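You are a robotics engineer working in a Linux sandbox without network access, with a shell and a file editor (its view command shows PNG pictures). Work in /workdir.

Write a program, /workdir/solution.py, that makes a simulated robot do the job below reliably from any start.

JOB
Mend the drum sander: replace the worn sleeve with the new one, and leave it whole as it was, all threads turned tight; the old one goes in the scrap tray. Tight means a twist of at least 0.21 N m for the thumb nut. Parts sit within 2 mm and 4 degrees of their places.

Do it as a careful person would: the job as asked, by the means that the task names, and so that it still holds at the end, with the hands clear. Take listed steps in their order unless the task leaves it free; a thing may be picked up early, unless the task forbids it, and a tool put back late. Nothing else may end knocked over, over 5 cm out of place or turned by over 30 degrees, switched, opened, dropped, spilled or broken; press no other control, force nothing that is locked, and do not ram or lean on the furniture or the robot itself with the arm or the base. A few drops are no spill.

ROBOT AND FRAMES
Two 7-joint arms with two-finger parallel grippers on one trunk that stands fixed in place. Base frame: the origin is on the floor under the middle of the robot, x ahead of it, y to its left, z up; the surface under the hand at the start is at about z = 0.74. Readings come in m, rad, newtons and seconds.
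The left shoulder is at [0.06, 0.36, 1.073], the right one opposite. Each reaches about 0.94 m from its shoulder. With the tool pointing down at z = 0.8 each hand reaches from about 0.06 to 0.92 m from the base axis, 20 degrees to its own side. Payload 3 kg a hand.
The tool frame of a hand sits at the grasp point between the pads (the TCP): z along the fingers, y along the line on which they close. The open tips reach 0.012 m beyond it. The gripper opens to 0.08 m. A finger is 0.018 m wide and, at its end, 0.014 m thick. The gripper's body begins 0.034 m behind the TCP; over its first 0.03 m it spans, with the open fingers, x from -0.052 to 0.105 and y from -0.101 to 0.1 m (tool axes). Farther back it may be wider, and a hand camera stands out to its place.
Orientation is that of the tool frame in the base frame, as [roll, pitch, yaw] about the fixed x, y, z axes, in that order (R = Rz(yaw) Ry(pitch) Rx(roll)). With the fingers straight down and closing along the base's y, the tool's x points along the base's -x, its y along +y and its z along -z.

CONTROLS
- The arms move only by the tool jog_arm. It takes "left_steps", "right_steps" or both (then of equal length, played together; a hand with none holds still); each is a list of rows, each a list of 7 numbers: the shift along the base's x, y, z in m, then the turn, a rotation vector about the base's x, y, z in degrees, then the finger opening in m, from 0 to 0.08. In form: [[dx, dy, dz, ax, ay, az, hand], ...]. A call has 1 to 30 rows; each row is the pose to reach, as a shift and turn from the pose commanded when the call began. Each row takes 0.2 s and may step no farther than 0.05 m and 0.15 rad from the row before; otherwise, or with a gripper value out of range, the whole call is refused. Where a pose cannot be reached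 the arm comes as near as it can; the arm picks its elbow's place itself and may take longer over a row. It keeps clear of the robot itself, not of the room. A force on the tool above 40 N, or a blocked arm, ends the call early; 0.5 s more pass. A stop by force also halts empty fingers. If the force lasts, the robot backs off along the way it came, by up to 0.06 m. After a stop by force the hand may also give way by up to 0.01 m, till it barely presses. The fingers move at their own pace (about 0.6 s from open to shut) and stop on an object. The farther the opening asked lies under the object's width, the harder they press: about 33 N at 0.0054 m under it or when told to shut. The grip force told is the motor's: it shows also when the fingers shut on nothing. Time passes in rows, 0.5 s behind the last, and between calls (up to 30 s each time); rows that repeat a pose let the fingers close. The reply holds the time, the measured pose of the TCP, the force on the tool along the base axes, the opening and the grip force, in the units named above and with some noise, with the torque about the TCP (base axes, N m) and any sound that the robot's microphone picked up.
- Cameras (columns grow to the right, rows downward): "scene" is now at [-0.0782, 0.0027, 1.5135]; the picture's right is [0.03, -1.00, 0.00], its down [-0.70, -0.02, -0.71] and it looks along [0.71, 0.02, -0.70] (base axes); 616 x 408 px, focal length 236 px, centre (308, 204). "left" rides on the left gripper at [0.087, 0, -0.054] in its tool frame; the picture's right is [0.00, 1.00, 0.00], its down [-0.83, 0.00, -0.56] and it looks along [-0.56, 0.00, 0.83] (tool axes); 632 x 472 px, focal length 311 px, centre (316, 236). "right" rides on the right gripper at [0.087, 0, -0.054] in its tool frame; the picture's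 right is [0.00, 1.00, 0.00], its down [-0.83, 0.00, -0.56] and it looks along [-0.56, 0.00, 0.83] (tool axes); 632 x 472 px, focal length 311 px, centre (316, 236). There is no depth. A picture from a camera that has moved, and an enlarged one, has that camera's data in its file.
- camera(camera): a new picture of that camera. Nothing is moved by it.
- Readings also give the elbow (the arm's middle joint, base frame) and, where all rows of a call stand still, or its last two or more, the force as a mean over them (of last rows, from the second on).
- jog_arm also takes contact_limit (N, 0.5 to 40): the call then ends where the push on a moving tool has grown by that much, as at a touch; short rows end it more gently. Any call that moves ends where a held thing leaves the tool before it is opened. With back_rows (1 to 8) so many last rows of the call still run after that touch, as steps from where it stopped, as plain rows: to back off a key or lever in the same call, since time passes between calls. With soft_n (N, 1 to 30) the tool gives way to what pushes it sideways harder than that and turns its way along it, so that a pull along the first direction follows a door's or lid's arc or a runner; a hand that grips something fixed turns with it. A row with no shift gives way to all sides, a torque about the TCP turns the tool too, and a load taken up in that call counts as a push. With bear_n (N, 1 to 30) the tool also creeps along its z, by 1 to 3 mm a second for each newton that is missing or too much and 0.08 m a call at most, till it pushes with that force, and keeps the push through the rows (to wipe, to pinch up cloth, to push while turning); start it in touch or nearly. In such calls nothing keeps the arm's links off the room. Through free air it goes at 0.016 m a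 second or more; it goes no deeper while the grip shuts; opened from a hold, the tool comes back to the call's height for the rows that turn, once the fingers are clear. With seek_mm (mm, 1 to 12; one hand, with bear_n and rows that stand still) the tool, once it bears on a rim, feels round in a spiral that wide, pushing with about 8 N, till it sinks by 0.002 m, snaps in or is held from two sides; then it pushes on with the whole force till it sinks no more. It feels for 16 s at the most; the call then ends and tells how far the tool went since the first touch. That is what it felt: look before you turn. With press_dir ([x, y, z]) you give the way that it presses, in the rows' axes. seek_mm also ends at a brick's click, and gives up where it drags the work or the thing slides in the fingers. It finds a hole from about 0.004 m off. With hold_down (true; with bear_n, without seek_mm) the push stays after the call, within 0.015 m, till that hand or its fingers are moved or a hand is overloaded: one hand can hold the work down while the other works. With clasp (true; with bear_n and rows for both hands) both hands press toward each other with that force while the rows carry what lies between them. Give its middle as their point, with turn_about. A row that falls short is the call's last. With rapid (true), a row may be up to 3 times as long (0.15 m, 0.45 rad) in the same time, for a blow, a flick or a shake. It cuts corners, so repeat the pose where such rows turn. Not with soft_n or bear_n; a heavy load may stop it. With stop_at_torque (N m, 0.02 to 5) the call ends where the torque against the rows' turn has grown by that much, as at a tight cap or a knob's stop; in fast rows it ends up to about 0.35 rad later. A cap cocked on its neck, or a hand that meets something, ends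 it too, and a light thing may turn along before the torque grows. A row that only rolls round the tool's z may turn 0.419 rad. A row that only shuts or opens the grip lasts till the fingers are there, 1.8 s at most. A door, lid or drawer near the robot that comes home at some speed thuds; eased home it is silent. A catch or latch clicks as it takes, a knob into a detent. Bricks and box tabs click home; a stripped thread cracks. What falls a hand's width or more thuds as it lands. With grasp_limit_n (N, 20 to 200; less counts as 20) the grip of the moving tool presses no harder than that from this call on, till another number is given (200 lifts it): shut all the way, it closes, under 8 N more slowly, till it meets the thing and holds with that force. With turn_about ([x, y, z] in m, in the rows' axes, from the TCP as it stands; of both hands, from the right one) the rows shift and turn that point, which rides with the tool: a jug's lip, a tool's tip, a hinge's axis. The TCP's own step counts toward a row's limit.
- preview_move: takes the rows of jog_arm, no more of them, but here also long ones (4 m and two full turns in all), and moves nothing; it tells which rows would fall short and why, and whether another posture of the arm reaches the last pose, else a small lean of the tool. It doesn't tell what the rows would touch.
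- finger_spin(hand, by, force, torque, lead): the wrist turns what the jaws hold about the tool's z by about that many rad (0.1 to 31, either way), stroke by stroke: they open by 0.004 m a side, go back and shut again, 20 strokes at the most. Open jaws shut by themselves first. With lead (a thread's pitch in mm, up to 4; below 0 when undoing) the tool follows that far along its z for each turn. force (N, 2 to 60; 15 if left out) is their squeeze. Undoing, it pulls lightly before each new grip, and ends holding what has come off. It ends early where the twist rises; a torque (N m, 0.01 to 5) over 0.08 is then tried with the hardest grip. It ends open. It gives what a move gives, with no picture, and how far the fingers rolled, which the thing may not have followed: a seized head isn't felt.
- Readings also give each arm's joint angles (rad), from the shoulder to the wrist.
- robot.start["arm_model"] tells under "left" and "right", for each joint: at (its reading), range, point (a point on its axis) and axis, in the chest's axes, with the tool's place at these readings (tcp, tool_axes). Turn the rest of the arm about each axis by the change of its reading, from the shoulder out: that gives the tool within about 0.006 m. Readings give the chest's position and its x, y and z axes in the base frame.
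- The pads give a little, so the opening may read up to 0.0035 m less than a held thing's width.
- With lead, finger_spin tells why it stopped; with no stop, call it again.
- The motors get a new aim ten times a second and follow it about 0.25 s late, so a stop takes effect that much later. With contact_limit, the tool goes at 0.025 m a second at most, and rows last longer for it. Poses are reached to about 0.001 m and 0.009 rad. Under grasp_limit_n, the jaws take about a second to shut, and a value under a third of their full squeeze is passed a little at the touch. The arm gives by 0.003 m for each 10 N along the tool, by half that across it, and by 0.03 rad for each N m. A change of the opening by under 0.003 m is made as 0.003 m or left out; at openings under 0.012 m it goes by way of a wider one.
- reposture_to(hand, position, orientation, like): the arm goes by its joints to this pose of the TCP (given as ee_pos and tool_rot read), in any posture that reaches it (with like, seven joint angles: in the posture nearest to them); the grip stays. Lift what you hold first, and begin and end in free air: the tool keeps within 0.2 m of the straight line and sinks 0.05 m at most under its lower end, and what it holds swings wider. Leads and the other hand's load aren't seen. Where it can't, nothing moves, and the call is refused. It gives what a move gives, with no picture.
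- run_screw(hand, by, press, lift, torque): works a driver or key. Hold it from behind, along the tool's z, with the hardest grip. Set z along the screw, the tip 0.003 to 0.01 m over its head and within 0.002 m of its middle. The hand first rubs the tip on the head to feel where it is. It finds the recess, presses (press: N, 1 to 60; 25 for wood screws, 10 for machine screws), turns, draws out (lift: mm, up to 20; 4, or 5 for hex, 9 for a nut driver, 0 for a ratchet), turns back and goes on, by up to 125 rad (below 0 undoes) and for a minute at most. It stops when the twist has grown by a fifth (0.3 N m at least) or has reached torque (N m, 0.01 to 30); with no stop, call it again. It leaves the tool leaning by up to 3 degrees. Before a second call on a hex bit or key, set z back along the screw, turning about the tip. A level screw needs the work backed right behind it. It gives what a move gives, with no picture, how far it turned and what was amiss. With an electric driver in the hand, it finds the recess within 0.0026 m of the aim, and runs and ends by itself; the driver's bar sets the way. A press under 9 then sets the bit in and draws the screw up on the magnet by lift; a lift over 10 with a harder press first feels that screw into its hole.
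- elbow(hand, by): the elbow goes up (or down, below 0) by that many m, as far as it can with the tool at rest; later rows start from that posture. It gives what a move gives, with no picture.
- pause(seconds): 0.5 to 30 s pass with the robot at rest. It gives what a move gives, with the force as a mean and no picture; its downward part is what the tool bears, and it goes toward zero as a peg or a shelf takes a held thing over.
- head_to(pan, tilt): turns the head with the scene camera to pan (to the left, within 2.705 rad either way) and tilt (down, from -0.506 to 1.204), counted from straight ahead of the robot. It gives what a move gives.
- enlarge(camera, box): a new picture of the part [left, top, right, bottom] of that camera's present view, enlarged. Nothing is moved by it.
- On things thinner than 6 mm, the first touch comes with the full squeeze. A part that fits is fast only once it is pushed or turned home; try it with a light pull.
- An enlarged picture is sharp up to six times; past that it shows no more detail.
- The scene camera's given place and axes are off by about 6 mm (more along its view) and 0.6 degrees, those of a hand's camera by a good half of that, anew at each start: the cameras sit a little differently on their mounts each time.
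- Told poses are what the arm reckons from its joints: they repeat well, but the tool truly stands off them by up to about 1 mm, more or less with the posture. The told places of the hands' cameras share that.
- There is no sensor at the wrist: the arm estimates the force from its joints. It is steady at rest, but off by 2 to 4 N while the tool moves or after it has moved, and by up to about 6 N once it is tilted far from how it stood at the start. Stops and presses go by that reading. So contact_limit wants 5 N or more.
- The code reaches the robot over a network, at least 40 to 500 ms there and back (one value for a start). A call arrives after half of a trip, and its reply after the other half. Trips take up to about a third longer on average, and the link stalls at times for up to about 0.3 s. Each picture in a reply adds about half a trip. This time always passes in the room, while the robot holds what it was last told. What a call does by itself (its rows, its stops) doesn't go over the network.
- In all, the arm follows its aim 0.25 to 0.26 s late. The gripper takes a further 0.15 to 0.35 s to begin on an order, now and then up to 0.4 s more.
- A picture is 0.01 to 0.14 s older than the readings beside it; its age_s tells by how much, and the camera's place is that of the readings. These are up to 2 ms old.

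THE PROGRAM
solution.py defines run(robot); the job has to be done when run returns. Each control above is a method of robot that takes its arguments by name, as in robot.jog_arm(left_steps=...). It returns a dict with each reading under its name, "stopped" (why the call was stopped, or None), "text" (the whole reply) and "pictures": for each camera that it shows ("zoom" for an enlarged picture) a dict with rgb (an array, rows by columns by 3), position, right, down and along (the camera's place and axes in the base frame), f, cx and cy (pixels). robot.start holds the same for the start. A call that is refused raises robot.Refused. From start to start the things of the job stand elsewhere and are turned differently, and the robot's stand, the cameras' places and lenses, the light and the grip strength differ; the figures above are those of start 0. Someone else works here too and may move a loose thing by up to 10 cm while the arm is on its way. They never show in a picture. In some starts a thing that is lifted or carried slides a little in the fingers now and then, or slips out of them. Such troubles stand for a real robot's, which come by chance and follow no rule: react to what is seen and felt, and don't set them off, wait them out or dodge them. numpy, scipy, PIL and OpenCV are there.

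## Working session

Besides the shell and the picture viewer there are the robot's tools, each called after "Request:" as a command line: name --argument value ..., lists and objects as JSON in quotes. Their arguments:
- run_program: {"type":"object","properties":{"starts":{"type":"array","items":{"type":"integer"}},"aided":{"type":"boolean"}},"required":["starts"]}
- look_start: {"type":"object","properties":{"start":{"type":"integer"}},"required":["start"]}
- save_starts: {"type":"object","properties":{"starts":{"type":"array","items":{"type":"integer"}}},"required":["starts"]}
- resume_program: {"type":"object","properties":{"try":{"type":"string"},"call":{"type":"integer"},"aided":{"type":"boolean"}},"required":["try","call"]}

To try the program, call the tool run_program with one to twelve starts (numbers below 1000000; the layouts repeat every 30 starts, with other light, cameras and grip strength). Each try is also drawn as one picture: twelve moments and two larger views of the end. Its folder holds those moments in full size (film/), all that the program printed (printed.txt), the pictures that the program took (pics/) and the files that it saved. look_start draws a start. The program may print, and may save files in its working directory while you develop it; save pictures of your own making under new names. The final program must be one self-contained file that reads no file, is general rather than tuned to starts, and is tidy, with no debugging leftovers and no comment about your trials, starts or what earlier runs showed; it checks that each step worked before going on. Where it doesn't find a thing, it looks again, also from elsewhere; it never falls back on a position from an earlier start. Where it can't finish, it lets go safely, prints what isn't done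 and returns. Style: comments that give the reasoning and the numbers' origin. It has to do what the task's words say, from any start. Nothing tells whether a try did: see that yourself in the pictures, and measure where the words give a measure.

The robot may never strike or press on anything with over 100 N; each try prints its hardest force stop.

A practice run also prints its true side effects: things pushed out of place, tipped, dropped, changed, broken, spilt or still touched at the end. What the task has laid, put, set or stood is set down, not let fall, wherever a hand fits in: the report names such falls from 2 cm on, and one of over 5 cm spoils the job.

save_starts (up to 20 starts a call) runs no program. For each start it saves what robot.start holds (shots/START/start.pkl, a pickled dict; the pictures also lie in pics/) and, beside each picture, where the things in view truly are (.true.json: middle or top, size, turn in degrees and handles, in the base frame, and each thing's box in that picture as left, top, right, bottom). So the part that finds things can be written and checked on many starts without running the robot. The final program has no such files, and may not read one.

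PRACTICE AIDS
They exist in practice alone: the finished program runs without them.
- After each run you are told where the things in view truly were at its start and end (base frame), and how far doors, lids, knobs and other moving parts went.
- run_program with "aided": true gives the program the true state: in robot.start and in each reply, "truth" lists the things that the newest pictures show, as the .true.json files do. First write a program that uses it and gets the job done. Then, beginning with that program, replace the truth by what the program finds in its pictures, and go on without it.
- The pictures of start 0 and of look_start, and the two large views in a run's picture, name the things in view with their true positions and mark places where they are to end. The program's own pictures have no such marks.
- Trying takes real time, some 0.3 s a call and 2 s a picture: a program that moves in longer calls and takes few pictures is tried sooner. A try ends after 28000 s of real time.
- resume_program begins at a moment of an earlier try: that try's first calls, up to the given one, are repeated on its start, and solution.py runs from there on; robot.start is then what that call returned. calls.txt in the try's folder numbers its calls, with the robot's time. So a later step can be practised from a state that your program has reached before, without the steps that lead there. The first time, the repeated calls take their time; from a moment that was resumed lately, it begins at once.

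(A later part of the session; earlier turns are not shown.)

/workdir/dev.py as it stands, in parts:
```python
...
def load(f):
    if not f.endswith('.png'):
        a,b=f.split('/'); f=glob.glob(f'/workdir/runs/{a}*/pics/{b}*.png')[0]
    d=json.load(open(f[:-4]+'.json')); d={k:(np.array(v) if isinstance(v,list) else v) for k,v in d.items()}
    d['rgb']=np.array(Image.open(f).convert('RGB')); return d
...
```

```bash
cd /workdir && cat src/parts.py src/bench.py
```

```text
# ---------------------------------------------------------------- The sander and its parts
# Sizes are measured in enlarged pictures. The sander's frame lies on the spindle's axis at the
# sleeve's seat, with x toward the motor; a part's frame lies on its axis at its lower face.

BENCH_Z = 0.74          # As the task gives it; the hands then feel the true height.
SEAT = 0.056            # The seat's height over the bench.
TABLE_TOP = -0.004
DRUM_TOP = 0.069
STUD_TOP = 0.091
NUT_TOP = 0.095
TRAY_FLOOR = 0.004
PLAY = 0.0005           # How far a part may sit off the spindle's axis.
SPARE = 0.014           # The fingers open this much wider than a part.
PITCH = 1.25            # mm: the stud is 8 mm thick, and this is the pitch of M8.
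SNUG = 0.3              # N m: under the 0.4 at which the pads skate over the nut's corners in a fast spin.
TIGHT = 0.4             # N m: about twice the 0.21 asked for, since the wrist only estimates the twist.

# A hand camera matches a true part with 0.75 and more, and wood grain or shadows with under 0.5.
# The sander has faint edges, grey on grey, but so many that a false place stays under 0.35.
FAIR = 0.45
GOOD = 0.6
SURE = 0.75


def sleeve_shape(squash=0.0):
    oval = [1, 1 - squash / 0.0441]
    return [Prism(circle(0.02205) * oval, 0, 0.07), Prism(circle(0.0198) * oval, 0, 0.07, drawn='top foot')]


def washer_shape(z=0.0):
    return [cylinder(0.02293, z, z + 0.005, bore=0.0044)]


def nut_shape(z=0.0):
    """A ten-sided knob on a round collar; the collar belongs downward."""
    return [Prism(ring(0.0152, 10), z + 0.006, z + 0.02, bore=0.0042), cylinder(0.009, z, z + 0.006, bore=0.0042)]


def spun(pose):
    """The pose at three turns within one facet of the nut."""
    return [pose * Pose(R=turn(angle * DEG * UP)) for angle in (0, 12, -12)]


STUD = [cylinder(0.00395, 0.075, 0.0895, drawn='side'), cylinder(0.003, 0.0895, STUD_TOP, drawn='top')]
FLANGE = [cylinder(0.0249, TABLE_TOP, 0, drawn='top')]
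DRUM = [cylinder(0.0194, 0, 0.064, drawn='side foot'), cylinder(0.017, 0.064, DRUM_TOP, drawn='top')] + FLANGE + STUD
HOUSING = [block(-0.08, 0.08, -0.095, 0.095, -0.01, TABLE_TOP, drawn='top'),
           block(-0.07, 0.07, -0.085, 0.085, -SEAT, -0.01, drawn=''),
           cylinder(0.027, -SEAT, 0.072, at=(0.103, 0), drawn='top')]
STACK = sleeve_shape() + washer_shape(0.07) + nut_shape(0.075)
MOTOR_FINS = [cylinder(0.033, -SEAT, 0.05, at=(0.103, 0))]
# Generous boxes round the two leaflets that stand upright behind the sander, left and right of it.
LEAFLETS = [block(0.06, 0.33, 0.17, 0.62, -SEAT, 0.21), block(0.09, 0.30, -0.62, -0.175, -SEAT, 0.21)]
TRAY = [block(-0.055, 0.055, -0.065, 0.065, 0, 0.03)]
TRAY_WALLS = ([block(x, x + 0.004, -0.065, 0.065, 0, 0.03) for x in (-0.055, 0.051)]
              + [block(-0.055, 0.055, y, y + 0.004, 0, 0.03) for y in (-0.065, 0.061)])


# Colours only tell where to look. In the wooden bench red is at most 1.5 times green, and blue lower still.
def is_red(rgb):
    return rgb[..., 0] > 1.7 * rgb[..., 1]


def is_blue(rgb):
    return (rgb[..., 2] > 1.3 * rgb[..., 0] + 3) & (rgb[..., 2] > 1.1 * rgb[..., 1])


def is_plain(rgb):
    return ~is_red(rgb) & ~is_blue(rgb)


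def is_dark(rgb):
    return (rgb[..., 0] < 0.75 * np.percentile(rgb[..., 0], 70)) & is_plain(rgb)


@dataclass(frozen=True, eq=False)
class Part:
    name: str
    shape: list
    gripped: list       # Its shape between the shut fingers.
    beneath: list       # The spindle without this part and those above it.
    width: float
    height: float
    seat: float         # The height of its lower face on the spindle.
    mouth: float        # The height at which it enters the spindle.
    waist: float        # The height on the part at which the pads take it.
    squeeze: float      # N
    coloured: Callable
    rests: tuple        # The tilts, in degrees, at which it comes to rest on a flat top.

    @property
    def sided(self):
        """Only the nut has facets and an upper end; the others are alike all round and either way up."""
        return self is NUT

    def spins(self, pose):
        return spun(pose) if self.sided else [pose]

    def middle(self, pose):
        return pose.outward(self.height / 2 * UP)

    def ends_up(self, pose):
        """The poses that stand for this one, leaving out a mere upside-down twin."""
        twin = pose * Pose(self.height * UP, turn([0, np.pi, 0]))
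        return [pose] if self.sided else [p for p in (pose, twin) if p.R[2, 2] > -0.2]

    def opening(self, pose, tool):
        """How wide the fingers have to be to go round the part."""
        return np.ptp(hull(self.shape, pose) @ tool.R[:, 1]) + SPARE

    def resting(self, R):
        """The part in this attitude, with its middle over the origin and its lowest point at z = 0."""
        pose = Pose(R=R)
        return pose.shifted([*-self.middle(pose)[:2], -hull(self.shape, pose)[:, 2].min()])


NUT = Part('thumb nut', nut_shape(), nut_shape(), DRUM + sleeve_shape() + washer_shape(0.07), width=0.032, height=0.02,
           seat=0.075, mouth=STUD_TOP, waist=0.013, squeeze=35, coloured=is_dark, rests=(0, 180, 90, 45))
WASHER = Part('clamp washer', washer_shape(), washer_shape(), DRUM + sleeve_shape(), width=0.046, height=0.005,
              seat=0.07, mouth=STUD_TOP, waist=0.0025, squeeze=35, coloured=is_plain, rests=(0,))
# A sleeve is a card tube. The least grip, 20 N, makes it 0.8 mm narrower, which is all its play on the
# drum; a harder one leaves a dent. It is taken deep in the fingers, so that it can slide and stay held.
WORN, NEW = (Part(name, sleeve_shape(), sleeve_shape(0.0008), DRUM, width=0.044, height=0.07,
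                  seat=0.0, mouth=DRUM_TOP, waist=0.05, squeeze=20, coloured=colour, rests=(0, 90))
             for name, colour in (('worn sleeve', is_plain), ('new sleeve', is_red)))
SLEEVES = (WORN, NEW)


# ---------------------------------------------------------------- What stands where

class Bench:
    """What has been seen on the bench, and where a hand fits in between."""

    def __init__(self, sander):
        self.sander = sander
        self.tray = None
        self.loose = {}     # The poses of the parts that lie on the bench.

    @property
    def z(self):
        return self.sander.p[2] - SEAT

    @property
    def clear_z(self):
        """Where the fingertips pass 2 cm over the tallest that can be there: a sleeve on top of the drum."""
        return self.sander.p[2] + DRUM_TOP + NEW.height + TIP + 0.02

    @property
    def area(self):
        """The middle and half sizes of the working area, which begins at the bench's edge 0.24 before the spindle."""
        return self.sander.p - [0.015, 0, SEAT], [0.22, 0.58]

    def in_tray(self, points):
        return self.tray is not None and np.all(np.abs(self.tray.inward(points)[..., :2]) < [0.051, 0.061], -1)

    def level(self, part, points):
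        """The height of what the part would lie on under each point."""
        x, y, _ = self.sander.inward(points).T
        z = np.where((np.abs(x) < 0.08) & (np.abs(y) < 0.095), TABLE_TOP, -SEAT)
        z = np.where(np.hypot(x, y) < 0.022, max(part.seat, DRUM_TOP), z)
        return self.sander.p[2] + z + TRAY_FLOOR * self.in_tray(points)

    def others(self, part):
        """The things in the working area while this part is handled."""
        things = [(other.shape, pose) for other, pose in self.loose.items() if other is not part]
        things.append((HOUSING + MOTOR_FINS + part.beneath, self.sander))
        return things + ([(TRAY_WALLS, self.tray)] if self.tray else [])

    def room(self, hand, tool, part, floor, opening=None):
        """How far the open hand keeps from all that rises over the floor; below 0 where it meets anything."""
        points = hand.points(tool, opening or part.width + SPARE)
        if points[:, 2].min() < self.z - 0.001:
            return -1.0
        room = 0.02     # More than this is no safer.
        for shape, pose in self.others(part) + [(LEAFLETS, self.sander)]:
            inside = pose.inward(points)
            for solid in shape:
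                distance = solid.distance(inside, 0.02)
                if distance < -0.001 or (distance < room and hull([solid], pose)[:, 2].max() > floor + 0.002):
                    room = min(room, distance)
        return room

    def passes_leaflets(self, hand, way):
        swept = np.vstack([hand.points(Pose([*pose.p[:2], self.z], pose.R), 0.06) for pose in way])
        return all(leaflet.distance(self.sander.inward(swept), 0.01) > 0.003 for leaflet in LEAFLETS)

    def low_way(self, hand, way):
        """The way, raised to pass 12 mm over all things but no higher, since a part that falls far rolls far."""
        way = [hand.aim] + way
        load = hull(hand.part.shape, hand.held, hand.part.height / 5)   # A long part can slide and still be held.
        solids = [hull([solid], pose, 0.012) for shape, pose in self.others(hand.part) for solid in shape]
        heights = []
        for pose in way:
            points = np.vstack([hand.points(pose, hand.part.width), pose.outward(load)])
            floor = np.full(len(points), self.z + 0.012)
            for corners in solids:
                over = np.all((points > corners.min(0))[:, :2] & (points < corners.max(0))[:, :2], 1)
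                floor[over] = floor[over].clip(min=corners[:, 2].max())
            heights.append(pose.p[2] + np.max(floor - points[:, 2]))
        # It is up one row early and down one row late, and does not dip in between.
        heights = maximum_filter1d(heights, 3)
        heights[[0, -1]] = np.maximum(heights[[0, -1]], [way[0].p[2], way[-1].p[2]])
        heights = np.minimum(np.maximum.accumulate(heights), np.maximum.accumulate(heights[::-1])[::-1])
        poses = [hand.aim]
        for pose, z in zip(way, heights):
            last = poses[-1]
            stair = last if z > last.p[2] else pose
            levels = np.linspace(last.p[2], z, int(abs(z - last.p[2]) / STRIKE_SAFE) + 2)[1:-1]
            poses += [Pose([*stair.p[:2], level], stair.R) for level in levels] + [Pose([*pose.p[:2], z], pose.R)]
        return poses[1:]

    def viewpoint(self, hand, part, point):
        """The upright hand over the point, turned as little as it takes to have room and a free view."""
        around = point + grid([part.width / 2, part.width / 2, 0], 0.002)

        def merit(tool):
            load = [(hand.part.shape, tool * hand.held)] if hand.part else []
            blocked = hidden(around, (tool * hand.camera).p, self.others(part) + load).mean()
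            return self.room(hand, tool, part, self.z) - 0.015 * blocked
        above = np.array([*point[:2], point[2] + hand.held.p[2] + 0.03 if hand.part else self.clear_z])
        return max((hand.within_reach(Pose(above, hand.upright(yaw)) * Pose([back, 0, 0]))
                    for back in (0, 0.1) for yaw in YAWS), key=merit)

    def grasps(self, hand, part, lying, leans=(0, 10, 20, 30, 40, 45), swings=range(0, 360, 15), least_room=0.002):
        """Tool poses that take the part, each with the part's pose, the best first.

        The best hand closes across the part's axis and leans toward its upper end, so that leaning the
        other way will right it. Any other pinch only serves to get it out of a corner.
        """
        floor, found = hull(part.shape, lying)[:, 2].min(), []
        # Off the nut's waist, upward or toward the lean, the hand gets at it close beside the sander's table.
        offsets = [(0, 0), (0, 0.006), (0.008, 0)] if part is NUT else [(0, 0)]
        for pose, swing, lean, about, (out, lift) in product(part.ends_up(lying), swings, np.radians(leans),
                                                             (0, np.pi), offsets):
            axis = pose.R[:, 2]
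            heading = np.arctan2(axis[1], axis[0]) + swing * DEG
            R = tipped(lean, heading) @ down(about)
            rough = abs(R[:, 1] @ axis) > 0.12
            # The middle of the pads lies 3 mm beyond the TCP; their lowest corner stays 0.5 mm off the floor.
            place = (part.middle(pose) if rough else pose.outward(part.waist * UP)) - 0.003 * R[:, 2]
            place[2] = max(place[2], floor + 0.0005 + TIP * np.cos(lean) + 0.009 * np.sin(lean)) + lift
            tool = Pose(place + out * tipped(0, heading)[:, 0], R)
            opening = round(part.opening(pose, tool), 3)
            yaw = 60 + wrapped(hand.inward * (heading + about) / DEG - 60, 360)
            if opening < WIDEST + 0.007 and min(YAWS) - 1 < yaw < max(YAWS) + 1:
                room = min(self.room(hand, tool * Pose(-back * UP), part, floor, min(opening, WIDEST)) for back in (0, 0.04))
                if room > least_room:
                    # 5 degrees askew in the fingers weigh as much as 9 mm less room; the yaw only breaks ties.
                    cost = angle_between(axis, -R[:, 2]) - 10 * room + 30 * (out + lift) + abs(yaw - WORK_YAW) / 2000
                    found.append(((rough, cost), tool, pose))
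        return [(tool, pose) for _, tool, pose in sorted(found, key=lambda grasp: grasp[0])]

    def landings(self, hand, places):
        """Tool poses that set the held part down at one of the places, each with the part's pose.

        Upright comes first, then tilts from which the part settles upright by itself; by their sizes the
        sleeves topple at 32 degrees and the nut at 37. Failing that it is laid on its side, such that a
        leaning hand can take it again, or else as it was taken.
        """
        part, grip = hand.part, hand.held.inverse()
        tilts = (0, 10, -10, 20, -20, 26, -26, 90, -90, 100, -100, 110, -110, 115, -115) if hand.holds_across() else ()
        as_taken = turn(-lean_and_yaw(hand.aim.R)[1] * UP) @ hand.aim.R @ hand.held.R
        for R, on_side in [(tipped(tilt * DEG, 0), abs(tilt) > 45) for tilt in tilts] + [(as_taken, False)]:
            tool = part.resting(R) * grip
            hover = max(0, -hand.points(tool, part.width)[:, 2].min())     # The fingertips may arrive first.
            if angle_between(tool.R[:, 2], -UP) > 52 * DEG or hover > 0.008:
                continue
            for place, yaw in product(places, YAWS):
                pose = part.resting(turn(yaw * DEG * hand.inward * UP) @ R).shifted(place + hover * UP)
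                if hand.stretch(pose * grip) > REACH - 0.01 or self.room(hand, pose * grip, part, place[2]) < 0.012:
                    continue
                if not on_side or self.grasps(hand, part, pose, [45], [0], 0.015):
                    yield pose * grip, pose

    def search(self, part, view, middle, spread, step, tilts):
        """The poses in which the view seems to show the part lying about, with their matches, the best first."""
        view.screens += self.others(part)
        places = middle + grid([*spread, 0], step)
        places[:, 2] = self.level(part, places)
        for other in self.loose.keys() - {part}:
            places = places[np.linalg.norm((places - other.middle(self.loose[other]))[:, :2], axis=1) > 0.015]
        pixels = view.project(places + min(part.height, part.width) / 2 * UP)
        patch = int(np.clip(0.7 * part.width / view.pixel_size(middle), 3, 200))
        tint = cv2.blur(part.coloured(view.rgb).astype(np.float32), (patch, patch))
        columns, rows = pixels.clip(0, view.size - 1).astype(int).T
        places = places[view.covers(pixels) & (tint[rows, columns] > 0.4)]
        # The leaflets count here too, because they bear pictures of the parts.
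        places = places[~hidden(places + 0.015 * UP, view.frame.p, view.screens + [(LEAFLETS, self.sander)])]
        if not len(places):
            return []
        # Which edges show depends on the line of sight, so the outline is drawn anew every 12 cm.
        tiles = (places - places.min(0))[:, :2] // 0.12 @ [1, 100]
        found = []
        for tilt in tilts:
            odd = tilt not in part.rests    # It would have to lean on something, so that takes more to believe.
            if odd and any(match > SURE for _, match in found):
                break
            yaws = range(0, 360, 15) if tilt % 180 else (0, 12, 24) if part.sided else (0,)
            guesses = [part.resting(tipped(tilt * DEG, yaw * DEG)) for yaw in yaws]
            scores = np.zeros((len(guesses), len(places)))
            for (row, guess), tile in product(enumerate(guesses), np.unique(tiles)):
                near = places[tiles == tile]
                scores[row, tiles == tile] = sweep(part.shape, guess.shifted(near.mean(0)), view, near - near.mean(0),
                                                   step, all_round=True)
            lift, rock = (0.002, 0.1) if tilt % 180 else (0.0005, 0.003)
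            slack = [0.005, 0.005, lift, rock, rock, 1.0 if part.sided else 1e-6]
            for i in peaks(scores.max(0), places, 0.01, 5):
                pose, _ = fit(part.shape, guesses[scores[:, i].argmax()].shifted(places[i]), [view], slack, reach=0.004)
                pose, match = locate(part.shape, part.spins(pose), view, [step, step, 0], slack,
                                     step=step / 2, count=1, all_round=True)
                found.append((pose, match - 0.1 * odd))
        found.sort(key=lambda result: -result[1])
        dbg('search', part.name, [(part.middle(p).round(3).tolist(), round(angle_between(p.R[:, 2], UP) / DEG), round(m, 2)) for p, m in found[:3]], found and truth(part, found[0][0]))  #DEV
        best = []
        for pose, match in found:
            if match > GOOD and all(np.linalg.norm(part.middle(pose) - part.middle(p)) > 0.02 for p, _ in best):
                best.append((pose, match))
        return best

    def find_tray(self, view):
        """Looks for the tray at the largest blue patches of the view; tells whether it is there."""
        _, labels, stats, _ = cv2.connectedComponentsWithStats(is_blue(view.rgb).astype(np.uint8))
        for label in 1 + np.argsort(-stats[1:, cv2.CC_STAT_AREA])[:3]:
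            middle = np.median(view.on_level(np.argwhere(labels == label)[:, ::-1], self.z + 0.015), 0)
            guesses = [Pose([*middle[:2], self.z], turn(yaw * DEG * UP)) for yaw in range(-90, 90, 6)]
            slack = [0.01, 0.01, 0.001, 1e-3, 1e-3, 0.2]
            pose, _ = locate(TRAY, guesses, view, [0.06, 0.06, 0], slack, step=0.004)
            # The walls' inner edges run close beside the outer ones; a finer search tells them apart.
            pose, match = locate(TRAY, [pose], view, [0.014, 0.014, 0], slack, step=0.002, count=8)
            dbg('tray', pose.p, rotvec_of(pose.R)[2] / DEG, round(match, 2))  #DEV
            if match > GOOD:
                self.tray = pose
                return True
        return False

    def bare_places(self, view, point, hands):
        """Places that show bare wood for 45 mm around and that the hands reach.

        The best are near the point, roomy, and far from the front edge, over which a fallen part might roll.
        """
        cell = 0.005
        places = grid([0.35, 0.35, 0], cell) + [*self.sander.p[:2], self.z]
        side = round(len(places) ** 0.5)
        # In logarithms a shadow shifts all three colours alike, while another material changes their ratios.
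        colour = np.log(sample(view.rgb, view.project(places).reshape(side, side, 2)) + 5)
        warmth = colour[..., 0] - colour[..., 2]
        change = colour - np.median(colour[warmth >= min(0.3, np.percentile(warmth, 80))], 0)
        bare = (np.ptp(change, axis=2) < 0.3) & (np.abs(change[..., 1]) < 0.5)
        free = cell * cv2.distanceTransform(cv2.medianBlur(bare.astype(np.uint8), 3), cv2.DIST_L2, 5).ravel()
        for part, pose in self.loose.items():
            free = np.minimum(free, np.linalg.norm(places - part.middle(pose), axis=1) - 0.03)
        forward = (self.sander.p[0] - 0.03 - places[:, 0]).clip(min=0)
        merit = 2 - np.linalg.norm((places - point)[:, :2], axis=1) + 2 * free.clip(max=0.08) - 20 * forward ** 2
        merit[(free < 0.045) | (forward > 0.15)] = 0
        return [place for place in places[peaks(merit, places, 0.03, 80)]
                if all(hand.stretch(Pose(place, down(0))) < REACH - 0.01 for hand in hands)]
```

```bash
cd /workdir && cat src/vision.py src/devlog.py; cat ev.sh spins.py marg.py
```

```text
"""Changes the sleeve of the drum sander.

The thumb nut and the clamp washer come off and are laid aside, the worn sleeve goes into the scrap
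tray, and the new sleeve, the washer and the nut go on, in the order that the sander's leaflet shows.

The bores pass the spindle with 0.4 mm to spare, while the cameras' told places are several mm off.
So each hand first measures its own camera's place, and everything is located by fitting the outline
of a solid model to the edges in enlarged pictures. Each step begins by looking where its part is;
so the same step also recovers a part that was moved, has slid in the fingers or has fallen.

Lengths are in m and angles in rad, unless they are named otherwise.
"""
from contextlib import suppress
from dataclasses import dataclass
from functools import lru_cache
from itertools import islice, product
from typing import Callable

import cv2
import numpy as np
from scipy.linalg import eigvalsh
from scipy.ndimage import maximum_filter1d
from scipy.spatial.transform import Rotation

UP = np.array([0.0, 0.0, 1.0])
DEG = np.pi / 180


# ---------------------------------------------------------------- Frames and solids

def turn(rotvec):
    return Rotation.from_rotvec(rotvec).as_matrix()


def tipped(tilt, heading):
    return turn(heading * UP) @ turn([0, tilt, 0])


def rotvec_of(matrix):
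    return Rotation.from_matrix(matrix).as_rotvec()


def unit(v):
    return v / (np.linalg.norm(v, axis=-1, keepdims=True) + 1e-12)


def wrapped(angle, period=2 * np.pi):
    return (angle + period / 2) % period - period / 2


def bend(source, target):
    """The shortest rotation vector that turns one unit vector into the other."""
    axis = np.cross(source, target)
    return unit(axis) * np.arctan2(np.linalg.norm(axis), source @ target)


def angle_between(a, b):
    return np.arccos(np.clip(a @ b, -1, 1))


class Pose:
    """A rigid frame: origin p and axes R (as columns)."""

    def __init__(self, p=(0, 0, 0), R=np.eye(3)):
        self.p, self.R = np.array(p, float), np.array(R, float)

    def __mul__(self, other):
        return Pose(self.outward(other.p), self.R @ other.R)

    def inverse(self):
        return Pose(-self.R.T @ self.p, self.R.T)

    def outward(self, points):
        return np.asarray(points) @ self.R.T + self.p

    def inward(self, points):
        return (np.asarray(points) - self.p) @ self.R

    def shifted(self, by):
        return Pose(self.p + by, self.R)

    def is_near(self, other, distance, angle):
        return np.linalg.norm(other.p - self.p) < distance and np.linalg.norm(rotvec_of(other.R @ self.R.T)) < angle


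class Prism:
    """A convex upright solid; a round one has many sides. A shape is a list of prisms.

    drawn names the edges that show on the real thing: its top, its foot and its silhouette's sides.
    """

    def __init__(self, corners, z0, z1, bore=0.0, drawn='top foot side'):
        self.corners, self.z0, self.z1 = np.array(corners, float), z0, z1
        self.bore, self.drawn = bore, drawn.split()
        self.facing = unit((np.roll(self.corners, -1, 0) - self.corners) @ [[0, -1], [1, 0]])
        self.normals = np.vstack([np.c_[self.facing, np.zeros(len(self.facing))], UP, -UP])
        self.limits = np.r_[np.sum(self.facing * self.corners, 1), z1, -z0]
        self.box = np.array([[*self.corners.min(0), z0], [*self.corners.max(0), z1]])

    def distance(self, points, most):
        """A lower bound on the points' distance from the solid, below 0 inside it, and no more than most."""
        near = points[np.all(np.abs(points - self.box.mean(0)) < np.ptp(self.box, axis=0) / 2 + most, 1)]
        return (near @ self.normals.T - self.limits).max(1).min(initial=most)

    def lines(self, eye):
        """The edges as pairs of end points, hidden ones included."""
        rings = [self.corners] + ([circle(self.bore)] if self.bore else [])
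        levels = [z for name, z in (('foot', self.z0), ('top', self.z1)) if name in self.drawn]
        lines = [([*a, z], [*b, z]) for r in rings for a, b in zip(r, np.roll(r, -1, 0)) for z in levels]
        if 'side' in self.drawn:
            front = np.sum((eye[:2] - self.corners) * self.facing, 1) > 0
            lines += [([*c, self.z0], [*c, self.z1]) for c in self.corners[front != np.roll(front, 1)]]
        return np.array(lines).reshape(-1, 2, 3)

    def hides(self, points, eye):
        """Whether the sight lines from the points to the eye pass through the solid."""
        room, rate = self.limits - 0.0001 - points @ self.normals.T, (eye - points) @ self.normals.T
        crossing = room / np.where(np.abs(rate) < 1e-12, 1e-12, rate)
        enters = np.where(rate < 0, crossing, 0).max(1).clip(min=0)
        return enters < np.where(rate >= 0, crossing, 1).min(1).clip(max=1)


def ring(radius, sides):
    """Corners of a polygon whose sides' middles lie on the circle."""
    angle = (np.arange(sides) + 0.5) * 2 * np.pi / sides
    return radius / np.cos(np.pi / sides) * np.c_[np.cos(angle), np.sin(angle)]


def circle(radius):
    return ring(radius, 48 if radius > 0.01 else 20)


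def cylinder(radius, z0, z1, at=(0, 0), **more):
    return Prism(circle(radius) + at, z0, z1, **more)


def block(x0, x1, y0, y1, z0, z1, **more):
    return Prism([(x0, y0), (x1, y0), (x1, y1), (x0, y1)], z0, z1, **more)


def hull(shape, pose, margin=0.0):
    """Points that enclose the shape with a margin all round."""
    corners = pose.outward([[*c, z] for solid in shape for c in solid.corners for z in (solid.z0, solid.z1)])
    return np.vstack([corners + margin * way for way in np.r_[np.eye(3), -np.eye(3)]]) if margin else corners


def hidden(points, eye, things):
    """Which points the things (pairs of shape and pose) hide from the eye."""
    behind = np.zeros(len(points), bool)
    for shape, pose in things:
        for solid in shape:
            behind |= solid.hides(pose.inward(points), pose.inward(eye))
    return behind


def grid(half_sizes, step):
    lines = [np.arange(-round(h / step), round(h / step) + 1) * step for h in half_sizes]
    return np.stack(np.meshgrid(*lines), -1).reshape(-1, len(lines))


# ---------------------------------------------------------------- Finding shapes in pictures

class View:
    """A picture with the frame of its camera (x right, y down, z along).

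    mount corrects the camera's told frame; screens are known things that may stand in the way.
    """

    def __init__(self, picture, mount=Pose(), screens=()):
        axes = np.column_stack([picture['right'], picture['down'], picture['along']])
        self.told = Pose(picture['position'], turn(rotvec_of(axes)))
        self.frame = self.told * mount
        self.f = picture['f']
        self.centre = np.array([picture['cx'], picture['cy']]) - 0.5
        self.rgb = cv2.GaussianBlur(np.asarray(picture['rgb'], np.float32), (0, 0), 1.0)
        self.size = np.array(self.rgb.shape[1::-1])
        self.screens = list(screens)
        self.fields = {}

    def project(self, points):
        q = self.frame.inward(points)
        return self.centre + self.f * q[..., :2] / q[..., 2:].clip(min=0.01)

    def on_level(self, pixels, z):
        rays = np.c_[(pixels - self.centre) / self.f, np.ones(len(pixels))] @ self.frame.R.T
        return self.frame.p + rays * (z - self.frame.p[2]) / rays[:, 2:].clip(max=-0.01)

    def covers(self, pixels, margin=2):
        return np.all((pixels > margin) & (pixels < self.size - 1 - margin), -1)

    def pixel_size(self, point):
        return max(self.frame.inward(point)[2], 0.01) / self.f

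    def box_around(self, points):
        """The part of the picture to enlarge so that it shows the points; sharp up to six times."""
        pixels = self.project(points)
        low, high = pixels.min(0), pixels.max(0)
        half = self.size / 2 * np.clip(np.max((high - low) / self.size), 1 / 6, 0.9)
        middle = np.clip((low + high) / 2, half, self.size - half)
        return [int(round(v)) for v in (*(middle - half), *(middle + half))]

    def edge_field(self, width):
        """The doubled angle of the colour gradient as a vector of length below 1.

        Doubling makes light-to-dark and dark-to-light alike, and the length saturates at a contrast
        of a few percent, so that neither the light nor the colour cast matters.
        """
        width = max(1, round(width))
        if width not in self.fields:
            smooth = cv2.GaussianBlur(self.rgb, (0, 0), 0.6 * width)
            gx, gy = (cv2.Sobel(smooth, -1, *d) * width / 8 for d in ((1, 0), (0, 1)))
            xx, xy, yy = (gx * gx).sum(2), (gx * gy).sum(2), (gy * gy).sum(2)
            faint = (1.0 + 0.02 * smooth.mean(2)) ** 2
            self.fields[width] = np.dstack([xx - yy, 2 * xy]) / (xx + yy + faint)[..., None]
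        return self.fields[width]


def sample(image, pixels):
    return cv2.remap(image, pixels.astype(np.float32), None, cv2.INTER_LINEAR)


def outline(shape, pose, view, spacing=0.003):
    """Points on the shape's visible edges and the edges' directions there, in the base frame."""
    eye = pose.inward(view.frame.p)
    lines = np.vstack([solid.lines(eye) for solid in shape])
    spans = lines[:, 1] - lines[:, 0]
    counts = np.rint(np.linalg.norm(spans, axis=1) / spacing).astype(int).clip(min=1)
    share = np.concatenate([(np.arange(n) + 0.5) / n for n in counts])
    spans = np.repeat(spans, counts, 0)
    points = np.repeat(lines[:, 0], counts, 0) + share[:, None] * spans
    seen = ~np.any([solid.hides(points, eye) for solid in shape], 0)
    return pose.outward(points[seen]), unit(spans[seen]) @ pose.R.T


def unscreened(view, points):
    return view.covers(view.project(points)) & ~hidden(points, view.frame.p, view.screens)


def normals_at(view, points, directions):
    return unit(view.project(points + 1e-4 * directions) - view.project(points)) @ [[0, 1], [-1, 0]]


def nearest_edges(view, pixels, normals, reach):
    """For each pixel: how far along its normal the likeliest edge lies, and how clear that is (0 to 1)."""
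    steps = np.arange(-reach - 2, reach + 3)
    line = pixels[:, None] + steps[None, :, None] * normals[:, None]
    sideways = (normals @ [[0, 1], [-1, 0]])[:, None]
    profile = np.mean([sample(view.rgb, (line + s * sideways).clip(0, view.size - 1)) for s in (-2, 0, 2)], 0)
    slope = np.linalg.norm(profile[:, 2:] - profile[:, :-2], axis=2)
    before, here, after = slope[:, :-2], slope[:, 1:-1], slope[:, 2:]
    contrast = here / (2.0 + 0.03 * profile[:, 2:-2].mean(2)) * (here >= before) * (here >= after)
    best = np.argmax(np.log1p(contrast ** 2) * np.exp(-(steps[2:-2] / reach) ** 2), 1)
    before, here, after, contrast = (a[np.arange(len(best)), best] for a in (before, here, after, contrast))
    between = 0.5 * (after - before) / (2 * here - before - after + 1e-6)
    return best - reach + between.clip(-0.5, 0.5), contrast ** 2 / (1 + contrast ** 2)


def weakest_share(on_edge, normals):
    """The share of an outline that lies on edges, counted in the direction in which it is least."""
    return eigvalsh(normals.T @ (on_edge[:, None] * normals), normals.T @ normals + 1e-9 * np.eye(2))[0]


def fit(shape, pose, views, slack, axes=np.eye(3), mount_slack=None, reach=0.002, play=0.0, all_round=False):
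    """Pulls the shape's outline onto the edges in the views, by damped and weighted least squares.

    slack tells how far the pose may be off: three shifts along the axes, three turns about its own.
    With mount_slack the camera's place on its mount is fitted as well, and the views are corrected.
    Returns the pose and its match: the share of the outline that lies on a clear edge, within 1.5 px
    or, for a shape of several parts, within the play between them. Much of a small outline can lie
    along the straight edges of anything; with all_round, edges of every direction have to bear it out.
    """
    free = 6 if mount_slack is None else 12
    prior = 1 / np.r_[slack, mount_slack if mount_slack is not None else []] ** 2
    moved = np.zeros(free)
    for narrowing in (1, 1, 0.7, 0.5, 0.3, 0.2, 0.1, 0.1):
        matrix, pull, matches = np.diag(prior), -prior * moved, []
        for view in views:
            points, directions = outline(shape, pose, view, 0.002)
            seen = unscreened(view, points)
            if seen.sum() <= 0.4 * len(seen):  # A small piece of an outline matches anywhere.
                return pose, 0.0
            points, directions = points[seen], directions[seen]
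            normals = normals_at(view, points, directions)
            pixel = view.pixel_size(points.mean(0))
            tolerance = max(1.5, play / pixel)
            span = round(max(2 * tolerance, reach * narrowing / pixel))
            miss, clear = nearest_edges(view, view.project(points), normals, span)
            # How fast each point crosses its edge as the pose, or the camera, shifts and turns.
            q = view.frame.inward(points)
            rate = view.f / q[:, 2:] * np.c_[normals, -np.sum(normals * q[:, :2], 1) / q[:, 2]]
            in_base = rate @ view.frame.R.T
            turning = np.cross(points - pose.p, in_base) @ pose.R
            rows = np.c_[in_base @ axes, turning, -rate, -np.cross(q, rate)][:, :free]
            weight = clear / (1 + (miss / (0.35 * span)) ** 2) ** 2 / span ** 2
            matrix += rows.T @ (weight[:, None] * rows)
            pull += rows.T @ (weight * miss)
            on_edge = clear * (np.abs(miss) < tolerance)
            matches.append(min(on_edge.mean(), weakest_share(on_edge, normals) + 0.15 if all_round else 1))
        step = np.linalg.solve(matrix, pull)
        moved += step
        pose = Pose(pose.p + axes @ step[:3], pose.R @ turn(step[3:6]))
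        if free == 12:
            for view in views:
                view.frame = view.frame * Pose(step[6:9], turn(step[9:]))
    return pose, float(np.mean(matches))


def sweep(shape, pose, view, shifts, step, all_round=False):
    """How well the shape's outline lies along edges of the view, for each shift of the pose."""
    points, directions = outline(shape, pose, view, 0.004)
    normals = normals_at(view, points, directions)
    doubled = np.c_[normals[:, 0] ** 2 - normals[:, 1] ** 2, 2 * normals[:, 0] * normals[:, 1]]
    field = view.edge_field(0.7 * step / view.pixel_size(pose.p))
    along = np.einsum('knc,nc->kn', sample(field, view.project(points + shifts[:, None])), doubled)
    one_sided = np.linalg.norm(along @ (doubled - doubled.mean(0)), axis=1) / len(points)
    return along.mean(1) - all_round * one_sided


def peaks(scores, places, apart, count):
    """Indices of the best scores whose places are apart from each other."""
    scores, found = scores.copy(), []
    while len(found) < count and scores.max() > 0:
        found.append(np.argmax(scores))
        scores[np.linalg.norm(places - places[found[-1]], axis=1) < apart] = 0
    return found


def locate(shape, guesses, view, spread, slack, axes=np.eye(3), step=0.0015, count=4, **how):
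    """The best pose within spread of any of the guesses, and its match."""
    shifts = grid(spread, step) @ axes.T
    scores = np.array([sweep(shape, guess, view, shifts, step) for guess in guesses])
    best = peaks(scores.max(0), shifts, 2.5 * step, count)
    starts = [guesses[scores[:, i].argmax()].shifted(shifts[i]) for i in best]
    fits = [fit(shape, start, [view], slack, axes, reach=1.3 * step, **how) for start in starts]
    return max(fits, key=lambda result: result[1], default=(guesses[0], 0.0))


def log(hand, r):
    import sys
    h = hand.side
    known = ('clock', 'left_', 'right_', 'chest', 'head', 'right joints', 'left joints')
    extra = [l[:130] for l in r['text'].split('\n') if not l.startswith(known)]
    f = sys._getframe(2); names = []
    while f and len(names) < 3:
        if f.f_code.co_name != 'jog': names.append(f.f_code.co_name)
        f = f.f_back
    lean, yaw = lean_and_yaw(hand.pose.R)
    dbg(f"{r['clock']:.0f} {h[0]} {'<'.join(names)} {r[h+'_ee_pos']} lean {np.round(lean[:2]/DEG,1)} yaw {yaw/DEG:.0f} F {r[h+'_wrist_force']} Mz {r[h+'_moment'][2]} gap {r[h+'_finger_gap']} {r[h+'_grip_force']}", extra or '')


def dbg(*a):
    with open('log.txt', 'a') as f:
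        with np.printoptions(precision=4, suppress=True):
            print(f'[{SPY.get("n", 0)}]', *a, file=f)


SPY = {}


class Spy:
    def __init__(self, robot):
        self._r = robot; self.start = robot.start; self.Refused = robot.Refused
        SPY.setdefault('n', 0)

    def __getattr__(self, name):
        def call(**k):
            dump()
            r = getattr(self._r, name)(**k)
            SPY['n'] += 1
            for t in r.get('truth') or []:
                if 'centre' in t: SPY[t['name']] = t
            return r
        return call


def truth(part, pose):
    t = SPY.get(part.name)
    if not t: return ''
    return f"truth {t['centre']} tilt {t.get('tilt')} err {np.round(1000 * (pose.outward(part.height / 2 * UP) - t['centre']), 1)}"


def dump():
    import pickle
    job = SPY.get('job')
    if job is None or job.bench is None: return
    P = lambda p: p and (p.p.tolist(), p.R.tolist())
    st = dict(n=SPY['n'], step=SPY['step'], sander=P(job.bench.sander), tray=P(job.bench.tray), scene_mount=P(job.scene_mount),
              loose={k.name: P(v) for k, v in job.bench.loose.items()}, active=job.active and job.active.side,
              hands={h.side: (P(h.mount), h.part and h.part.name, P(h.held), job.seat_z.get(h) and float(job.seat_z[h]), P(h.aim), h.opening) for h in job.hands})
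    with open('states.txt', 'a') as f: print(repr(st), file=f)


STATE = None; CLEAR = False


def resumed(job, steps):
    SPY['job'] = job
    st = STATE
    if st is None: return steps
    P = lambda p: p and Pose(*p)
    parts = {p.name: p for p in (NUT, WASHER, WORN, NEW)}
    job.scene_mount = P(st['scene_mount'])
    job.scene = View(job.robot.camera(camera='scene')['pictures']['scene'])
    SPY['n'] += st['n']; SPY['step'] = st['step']
    job.bench = Bench(P(st['sander'])); job.bench.tray = P(st['tray'])
    job.bench.loose = {parts[k]: P(v) for k, v in st['loose'].items()}
    for h in job.hands:
        m, part, held, z, aim, opening = st['hands'][h.side]
        h.mount, h.part, h.held, job.seat_z[h], h.aim, h.opening = P(m), parts.get(part), P(held), z, P(aim) or h.aim, opening
        if h.side == st['active']: job.active = h
    job.open_view = job.look_bench()
    if not job.active.part and CLEAR: job.stand_clear(); job.open_view = job.look_bench()
    steps = steps[[n for n, _ in steps].index(st['step']):]
    return prelude(job, steps)


def prelude(job, steps):
    job.let_go()
    return steps
#!/bin/bash
# ev.sh RUN [from] [to]: the log without plain moves
awk -F'[][]' -v a=${2:-0} -v b=${3:-99999} '$2>=a && $2<=b' runs/$1/log.txt | grep -v "lean \[.*[0-9] *$" | grep -v "changed by as much" | sed 's/; the commanded pose.*//; s/ F \[.*Mz [-0-9.]*//' | cut -c1-${W:-210}
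import sys,re,glob
for pat in sys.argv[1:]:
  for f in sorted(glob.glob(f'runs/{pat}*/log.txt')):
    on=False; s=[]; t0=0; g=0
    for l in open(f):
        if 'STEP screw' in l: on=True
        m=re.match(r'\[\d+\] (\d+) [lr] ',l)
        if m: dt=int(m[1])-t0; t0=int(m[1])
        if not on: continue
        m=re.search(r"Mz (\S+).*rolled: ([-\d.]+)', 'strokes: (\d+)'(.*)",l)
        if m: s.append(f"{float(m[2]):.1f}/{m[3]}/{dt}s{'T' if 'torque asked' in m[4] else '?' if 'stopped' in m[4] else ''}")
        m=re.search(r'on_spindle thumb nut \[([^\]]*)\]',l)
        if m: s.append(f"[{1000*float(m[1].split()[2]):.1f}]")
    print(f.split('/')[1][3:].replace('_start',''),*s)
import sys,re,glob,collections
D=collections.defaultdict(list)
for pat in sys.argv[1:]:
  for f in sorted(glob.glob(f'runs/{pat}*/log.txt')):
    r=f.split('/')[1].replace('_start','s')
    for l in open(f):
        n=l[1:l.index(']')] if l[0]=='[' else ''
        m=re.match(r'\[\d+\] +(see_load \w+|pick_up \w+|on_spindle \w+|spindle|stud|near|overlook|sander|tray|calibrated)',l)
        if m:
            s=l.split('truth')[0]; s=re.sub(r'\[[^\]]*\]','',s).split(); D[m[1]].append((float(s[-1]),r+':'+n))
        m=re.match(r'\[\d+\] search (\w+) \w+ \[\(\[[^\]]*\], \d+, ([\d.]+)',l)
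        if m: D['search '+m[1]].append((float(m[2]),r+':'+n))
        m=re.search(r' F (\[[^\]]*\])',l)
        if m: D['-force'].append((-round(sum(x*x for x in eval(m[1]))**.5),r+':'+n))
for k,v in sorted(D.items()):
    v.sort(); print(f'{k:17}',len(v),'med',v[len(v)//2][0],' '.join(f'{a}@{b}' for a,b in v[:5]))
```

```bash
cd /workdir && ls runs | tail -3; grep -E "tighten|TWIST|spin<" runs/035*/log.txt | sed 's/\[[-0-9., ]*\] lean \[[^]]*\]//; s/F \[[^]]*\]//' | cut -c1-230
```

```text
033_start29
034_start15
035_start15
[251] 776 r spin<screw_on_nut<prelude  yaw -19  Mz 0.09 gap 0.0483 0.2 ['fingers rolled: 1.798', 'strokes: 3', 'stopped: the twist at the wrist rose to the torque asked for']
[257] 784 r shut<tighten<screw_on_nut  yaw 30  Mz 0.01 gap 0.0297 31.1 
[258] 789 r tighten<screw_on_nut<prelude  yaw 13  Mz 0.01 gap 0.029 28.9 ['stopped in row 13 (right hand): the torque grew by the amount asked; the commanded pose is now the measured one']
[259] 790 r release<tighten<screw_on_nut  yaw 13  Mz 0.15 gap 0.0462 0.0 
[267] 800 r shut<tighten<screw_on_nut  yaw 55  Mz 0.31 gap 0.0297 30.2 
[268] 803 r tighten<screw_on_nut<prelude  yaw 48  Mz 0.14 gap 0.0294 30.2 ['stopped in row 7 (right hand): the torque grew by the amount asked; the commanded pose is now the measured one']
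[269] 804 r release<tighten<screw_on_nut  yaw 48  Mz 0.03 gap 0.0465 0.1 
[301] TWIST -152.0 -78.0 0.04 [0.11, 0.36, 0.37, 0.19, 0.36, 0.12, 0.34, 0.24, 0.15, 0.12, 0.14, 0.25, 0.16, 0.13, 0.17, 0.22, 0.05, 0.01, 0.15, 0.13]
[305] 860 r spin<screw_on_nut<prelude  yaw -40  Mz 0.14 gap 0.0483 0.1 ['fingers rolled: 1.449', 'strokes: 3', 'stopped: the twist at the wrist rose to the torque asked for']
[312] 870 r shut<tighten<screw_on_nut  yaw 46  Mz 0.18 gap 0.0297 31.5 
[313] 871 r tighten<screw_on_nut<prelude  yaw 46  Mz 0.12 gap 0.0294 29.6 ['stopped in row 2 (right hand): the torque grew by the amount asked; the commanded pose is now the measured one']
[314] 873 r release<tighten<screw_on_nut  yaw 46  Mz 0.08 gap 0.0465 0.0 
[322] 882 r shut<tighten<screw_on_nut  yaw 45  Mz 0.18 gap 0.0297 30.7 
[323] 883 r tighten<screw_on_nut<prelude  yaw 45  Mz 0.34 gap 0.0294 29.4 ['stopped in row 2 (right hand): the torque grew by the amount asked; the commanded pose is now the measured one']
[324] 884 r release<tighten<screw_on_nut  yaw 45  Mz 0.17 gap 0.0465 0.1 
[356] TWIST -155.0 -64.0 -0.06 [-0.12, 0.55, 0.21, 0.21, 0.46, 0.26, 0.3, 0.02, 0.28, 0.06, 0.07, 0.11, -0.01, 0.18, -0.01, -0.01, 0.0, 0.0, 0.03, -0.01]
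[363] 944 r spin<screw_on_nut<prelude  yaw 5  Mz -0.02 gap 0.0483 0.0 ['fingers rolled: 1.623', 'strokes: 3', 'stopped: the twist at the wrist rose to the torque asked for']
[368] 952 r shut<tighten<screw_on_nut  yaw 47  Mz 0.45 gap 0.0297 30.5 
[369] 953 r tighten<screw_on_nut<prelude  yaw 47  Mz 0.34 gap 0.0297 30.0 ['stopped in row 3 (right hand): the torque grew by the amount asked; the commanded pose is now the measured one']
[370] 954 r release<tighten<screw_on_nut  yaw 47  Mz 0.16 gap 0.0455 0.1 
[375] 960 r shut<tighten<screw_on_nut  yaw 46  Mz 0.14 gap 0.0297 31.3 
[376] 961 r tighten<screw_on_nut<prelude  yaw 46  Mz 0.26 gap 0.0294 29.7 ['stopped in row 3 (right hand): the torque grew by the amount asked; the commanded pose is now the measured one']
[377] 963 r release<tighten<screw_on_nut  yaw 45  Mz 0.08 gap 0.0465 0.1 
[408] TWIST -154.0 -80.0 0.04 [0.13, 0.49, 0.37, 0.04, 0.18, 0.27, 0.22, 0.28, 0.04, 0.03, 0.14, 0.32, 0.23, 0.03, 0.13, 0.01, 0.12, 0.0, 0.06, 0.02]
[412] 1018 r spin<screw_on_nut<prelude  yaw 29  Mz 0.05 gap 0.0483 0.0 ['fingers rolled: 1.065', 'strokes: 2', 'stopped: the twist at the wrist rose to the torque asked for']
[418] 1026 r shut<tighten<screw_on_nut  yaw 33  Mz -0.14 gap 0.0297 30.9 
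[419] 1027 r tighten<screw_on_nut<prelude  yaw 29  Mz -0.12 gap 0.029 28.6 ['stopped in row 5 (right hand): the torque grew by the amount asked; the commanded pose is now the measured one']
[420] 1029 r release<tighten<screw_on_nut  yaw 29  Mz 0.03 gap 0.0462 0.1 
[425] 1036 r shut<tighten<screw_on_nut  yaw 34  Mz -0.11 gap 0.0297 30.0 
[426] 1037 r tighten<screw_on_nut<prelude  yaw 28  Mz -0.01 gap 0.029 27.4 ['stopped in row 6 (right hand): the torque grew by the amount asked; the commanded pose is now the measured one']
[427] 1039 r release<tighten<screw_on_nut  yaw 28  Mz 0.14 gap 0.0462 0.0 
[458] TWIST -130.0 -45.0 0.06 [0.29, 0.37, 0.14, 0.02, 0.1, 0.21, 0.18, 0.15, -0.04, 0.11, 0.19, 0.24, 0.06, -0.07, 0.17, -0.01, -0.02, 0.08, 0.07, 0.09]
```

```bash
cd /workdir && ls runs/035_start15 runs/035_start15/pics | head -20; ls runs/035_start15/pics | wc -l; awk -F'[][]' '$2>=408 && $2<=432' runs/035_start15/log.txt | cut -c1-200; grep -h "shut<" runs/03[03]*/log.txt | grep -v "gap 0.04[0-3]" | sed 's/.*gap [0-9.]* //' | awk '{printf "%d\n",$1}' | sort -n | uniq -c | tr '\n' ';'; python - <<'E'
import json,glob
f=sorted(glob.glob('/workdir/shots/*/pics/*scene*.true.json'))[0]
d=json.load(open(f))
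for t in (d if isinstance(d,list) else d.get('things',d)):
    if 'nut' in str(t)[:80]: print(t)
E
```

```text
runs/035_start15:
calls.txt
film
film.png
log.txt
pics
printed.txt
solution.py
states.txt

runs/035_start15/pics:
274_zoom.json
274_zoom.png
276_left.json
276_left.png
277_right.json
277_right.png
278_scene.json
278_scene.png
279_zoom.json
58
[408] on_spindle thumb nut [-0.0005 -0.0005 -0.0001] [-0.0013 -0.0015] 0.96
[408] TWIST -154.0 -80.0 0.04 [0.13, 0.49, 0.37, 0.04, 0.18, 0.27, 0.22, 0.28, 0.04, 0.03, 0.14, 0.32, 0.23, 0.03, 0.13, 0.01, 0.12, 0.0, 0.06, 0.02]
[409] 998 r follow<move<travel [0.6499, -0.0046, 0.9241] lean [-0.1  0. ] yaw 45 F [1.0, 1.1, 1.0] Mz 0.14 gap 0.0462 0.1 
[410] on_spindle thumb nut [-0.0006 -0.0006  0.0001] [0.0091 0.0079] 0.94
[411] 1000 r follow<move<face_flats [0.6494, -0.0051, 0.8877] lean [-0.1  0. ] yaw 46 F [-1.0, 0.4, 1.1] Mz 0.15 gap 0.0462 0.0 
[412] 1018 r spin<screw_on_nut<prelude [0.6494, -0.0048, 0.8877] lean [-0. -0.] yaw 29 F [0.0, 0.0, 0.0] Mz 0.05 gap 0.0483 0.0 ['fingers rolled: 1.065', 'strokes: 2', 'stopped: the twist at the wrist
[413] 1019 r follow<move<look_at_nut [0.6506, -0.0044, 0.9236] lean [-0. -0.] yaw 45 F [-0.8, 0.9, 0.3] Mz 0.02 gap 0.0451 0.1 
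[414] 1020 r follow<move<travel [0.6506, -0.0043, 0.9237] lean [0. 0.] yaw 45 F [-0.6, 0.8, 0.1] Mz 0.02 gap 0.0451 0.0 
[415] on_spindle thumb nut [-0.0005 -0.0007 -0.0001] [0.016  0.0082] 0.93
[416] 1022 r follow<move<face_flats [0.6499, -0.0053, 0.8878] lean [0. 0.] yaw 33 F [0.8, 0.5, -1.2] Mz -0.08 gap 0.0451 0.1 
[417] 1023 r settle<face_flats<screw_on_nut [0.6488, -0.0053, 0.888] lean [0. 0.] yaw 33 F [0.4, 0.6, -0.8] Mz -0.1 gap 0.0451 0.0 
[418] 1026 r shut<tighten<screw_on_nut [0.6489, -0.0053, 0.8881] lean [-0. -0.] yaw 33 F [-0.3, 0.6, -0.2] Mz -0.14 gap 0.0297 30.9 
[419] 1027 r tighten<screw_on_nut<prelude [0.6488, -0.0053, 0.8881] lean [-0. -0.] yaw 29 F [0.1, 0.5, 0.1] Mz -0.12 gap 0.029 28.6 ['stopped in row 5 (right hand): the torque grew by the amount asked
[420] 1029 r release<tighten<screw_on_nut [0.6488, -0.0053, 0.8881] lean [0. 0.] yaw 29 F [0.9, 0.8, 0.0] Mz 0.03 gap 0.0462 0.1 
[421] 1030 r follow<move<look_at_nut [0.6493, -0.0049, 0.9235] lean [-0. -0.] yaw 45 F [0.5, 0.0, -0.4] Mz -0.02 gap 0.0462 0.1 
[422] 1031 r follow<move<travel [0.6494, -0.0049, 0.9233] lean [-0. -0.] yaw 45 F [0.6, -0.1, -0.7] Mz -0.01 gap 0.0462 0.0 
[423] on_spindle thumb nut [-0.0005 -0.0006 -0.0001] [0.0121 0.0092] 0.92
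[424] 1033 r follow<move<face_flats [0.6496, -0.0051, 0.8877] lean [0.  0.1] yaw 34 F [-0.7, 0.8, 1.3] Mz 0.0 gap 0.0462 0.0 
[425] 1036 r shut<tighten<screw_on_nut [0.6495, -0.005, 0.8877] lean [-0.1  0.1] yaw 34 F [-0.1, 1.7, 0.9] Mz -0.11 gap 0.0297 30.0 
[426] 1037 r tighten<screw_on_nut<prelude [0.6494, -0.005, 0.8877] lean [-0.1  0.1] yaw 28 F [-0.6, 0.0, 2.1] Mz -0.01 gap 0.029 27.4 ['stopped in row 6 (right hand): the torque grew by the amount ask
[427] 1039 r release<tighten<screw_on_nut [0.6494, -0.005, 0.8877] lean [-0.1  0.1] yaw 28 F [0.3, 0.9, 1.6] Mz 0.14 gap 0.0462 0.0 
[428] 1040 r follow<move<look_at_nut [0.6498, -0.0049, 0.9238] lean [-0.1 -0.1] yaw 45 F [-1.4, 0.4, 0.6] Mz -0.08 gap 0.0462 0.0 
[429] 1041 r follow<move<travel [0.6497, -0.0046, 0.9235] lean [-0.1 -0.1] yaw 45 F [-1.3, 0.3, 0.8] Mz -0.03 gap 0.0462 0.1 
[430] on_spindle thumb nut [-0.0005 -0.0006 -0.0001] [0.0103 0.0087] 0.93
[431] 1042 r follow<move<travel [0.6497, -0.0046, 0.9235] lean [-0.1 -0.1] yaw 45 F [-1.4, 0.6, 0.9] Mz -0.04 gap 0.0462 0.0 
[432] on_spindle thumb nut [-0.0005 -0.0006 -0.0001] [0.0112 0.0106] 0.93
      7 18;      7 19;      3 20;      3 21;      1 29;      6 30;     17 31;     11 32;      7 33;      6 34;      3 35;      3 36;      1 37;      2 38;{'name': 'thumb nut', 'centre': [0.65, -0.005, 0.881], 'size': [0.032, 0.032, 0.02], 'yaw': -90.0, 'tilt': 0, 'foot_top_z': [0.871, 0.891], 'box': [309, 185, 316, 192]}
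```

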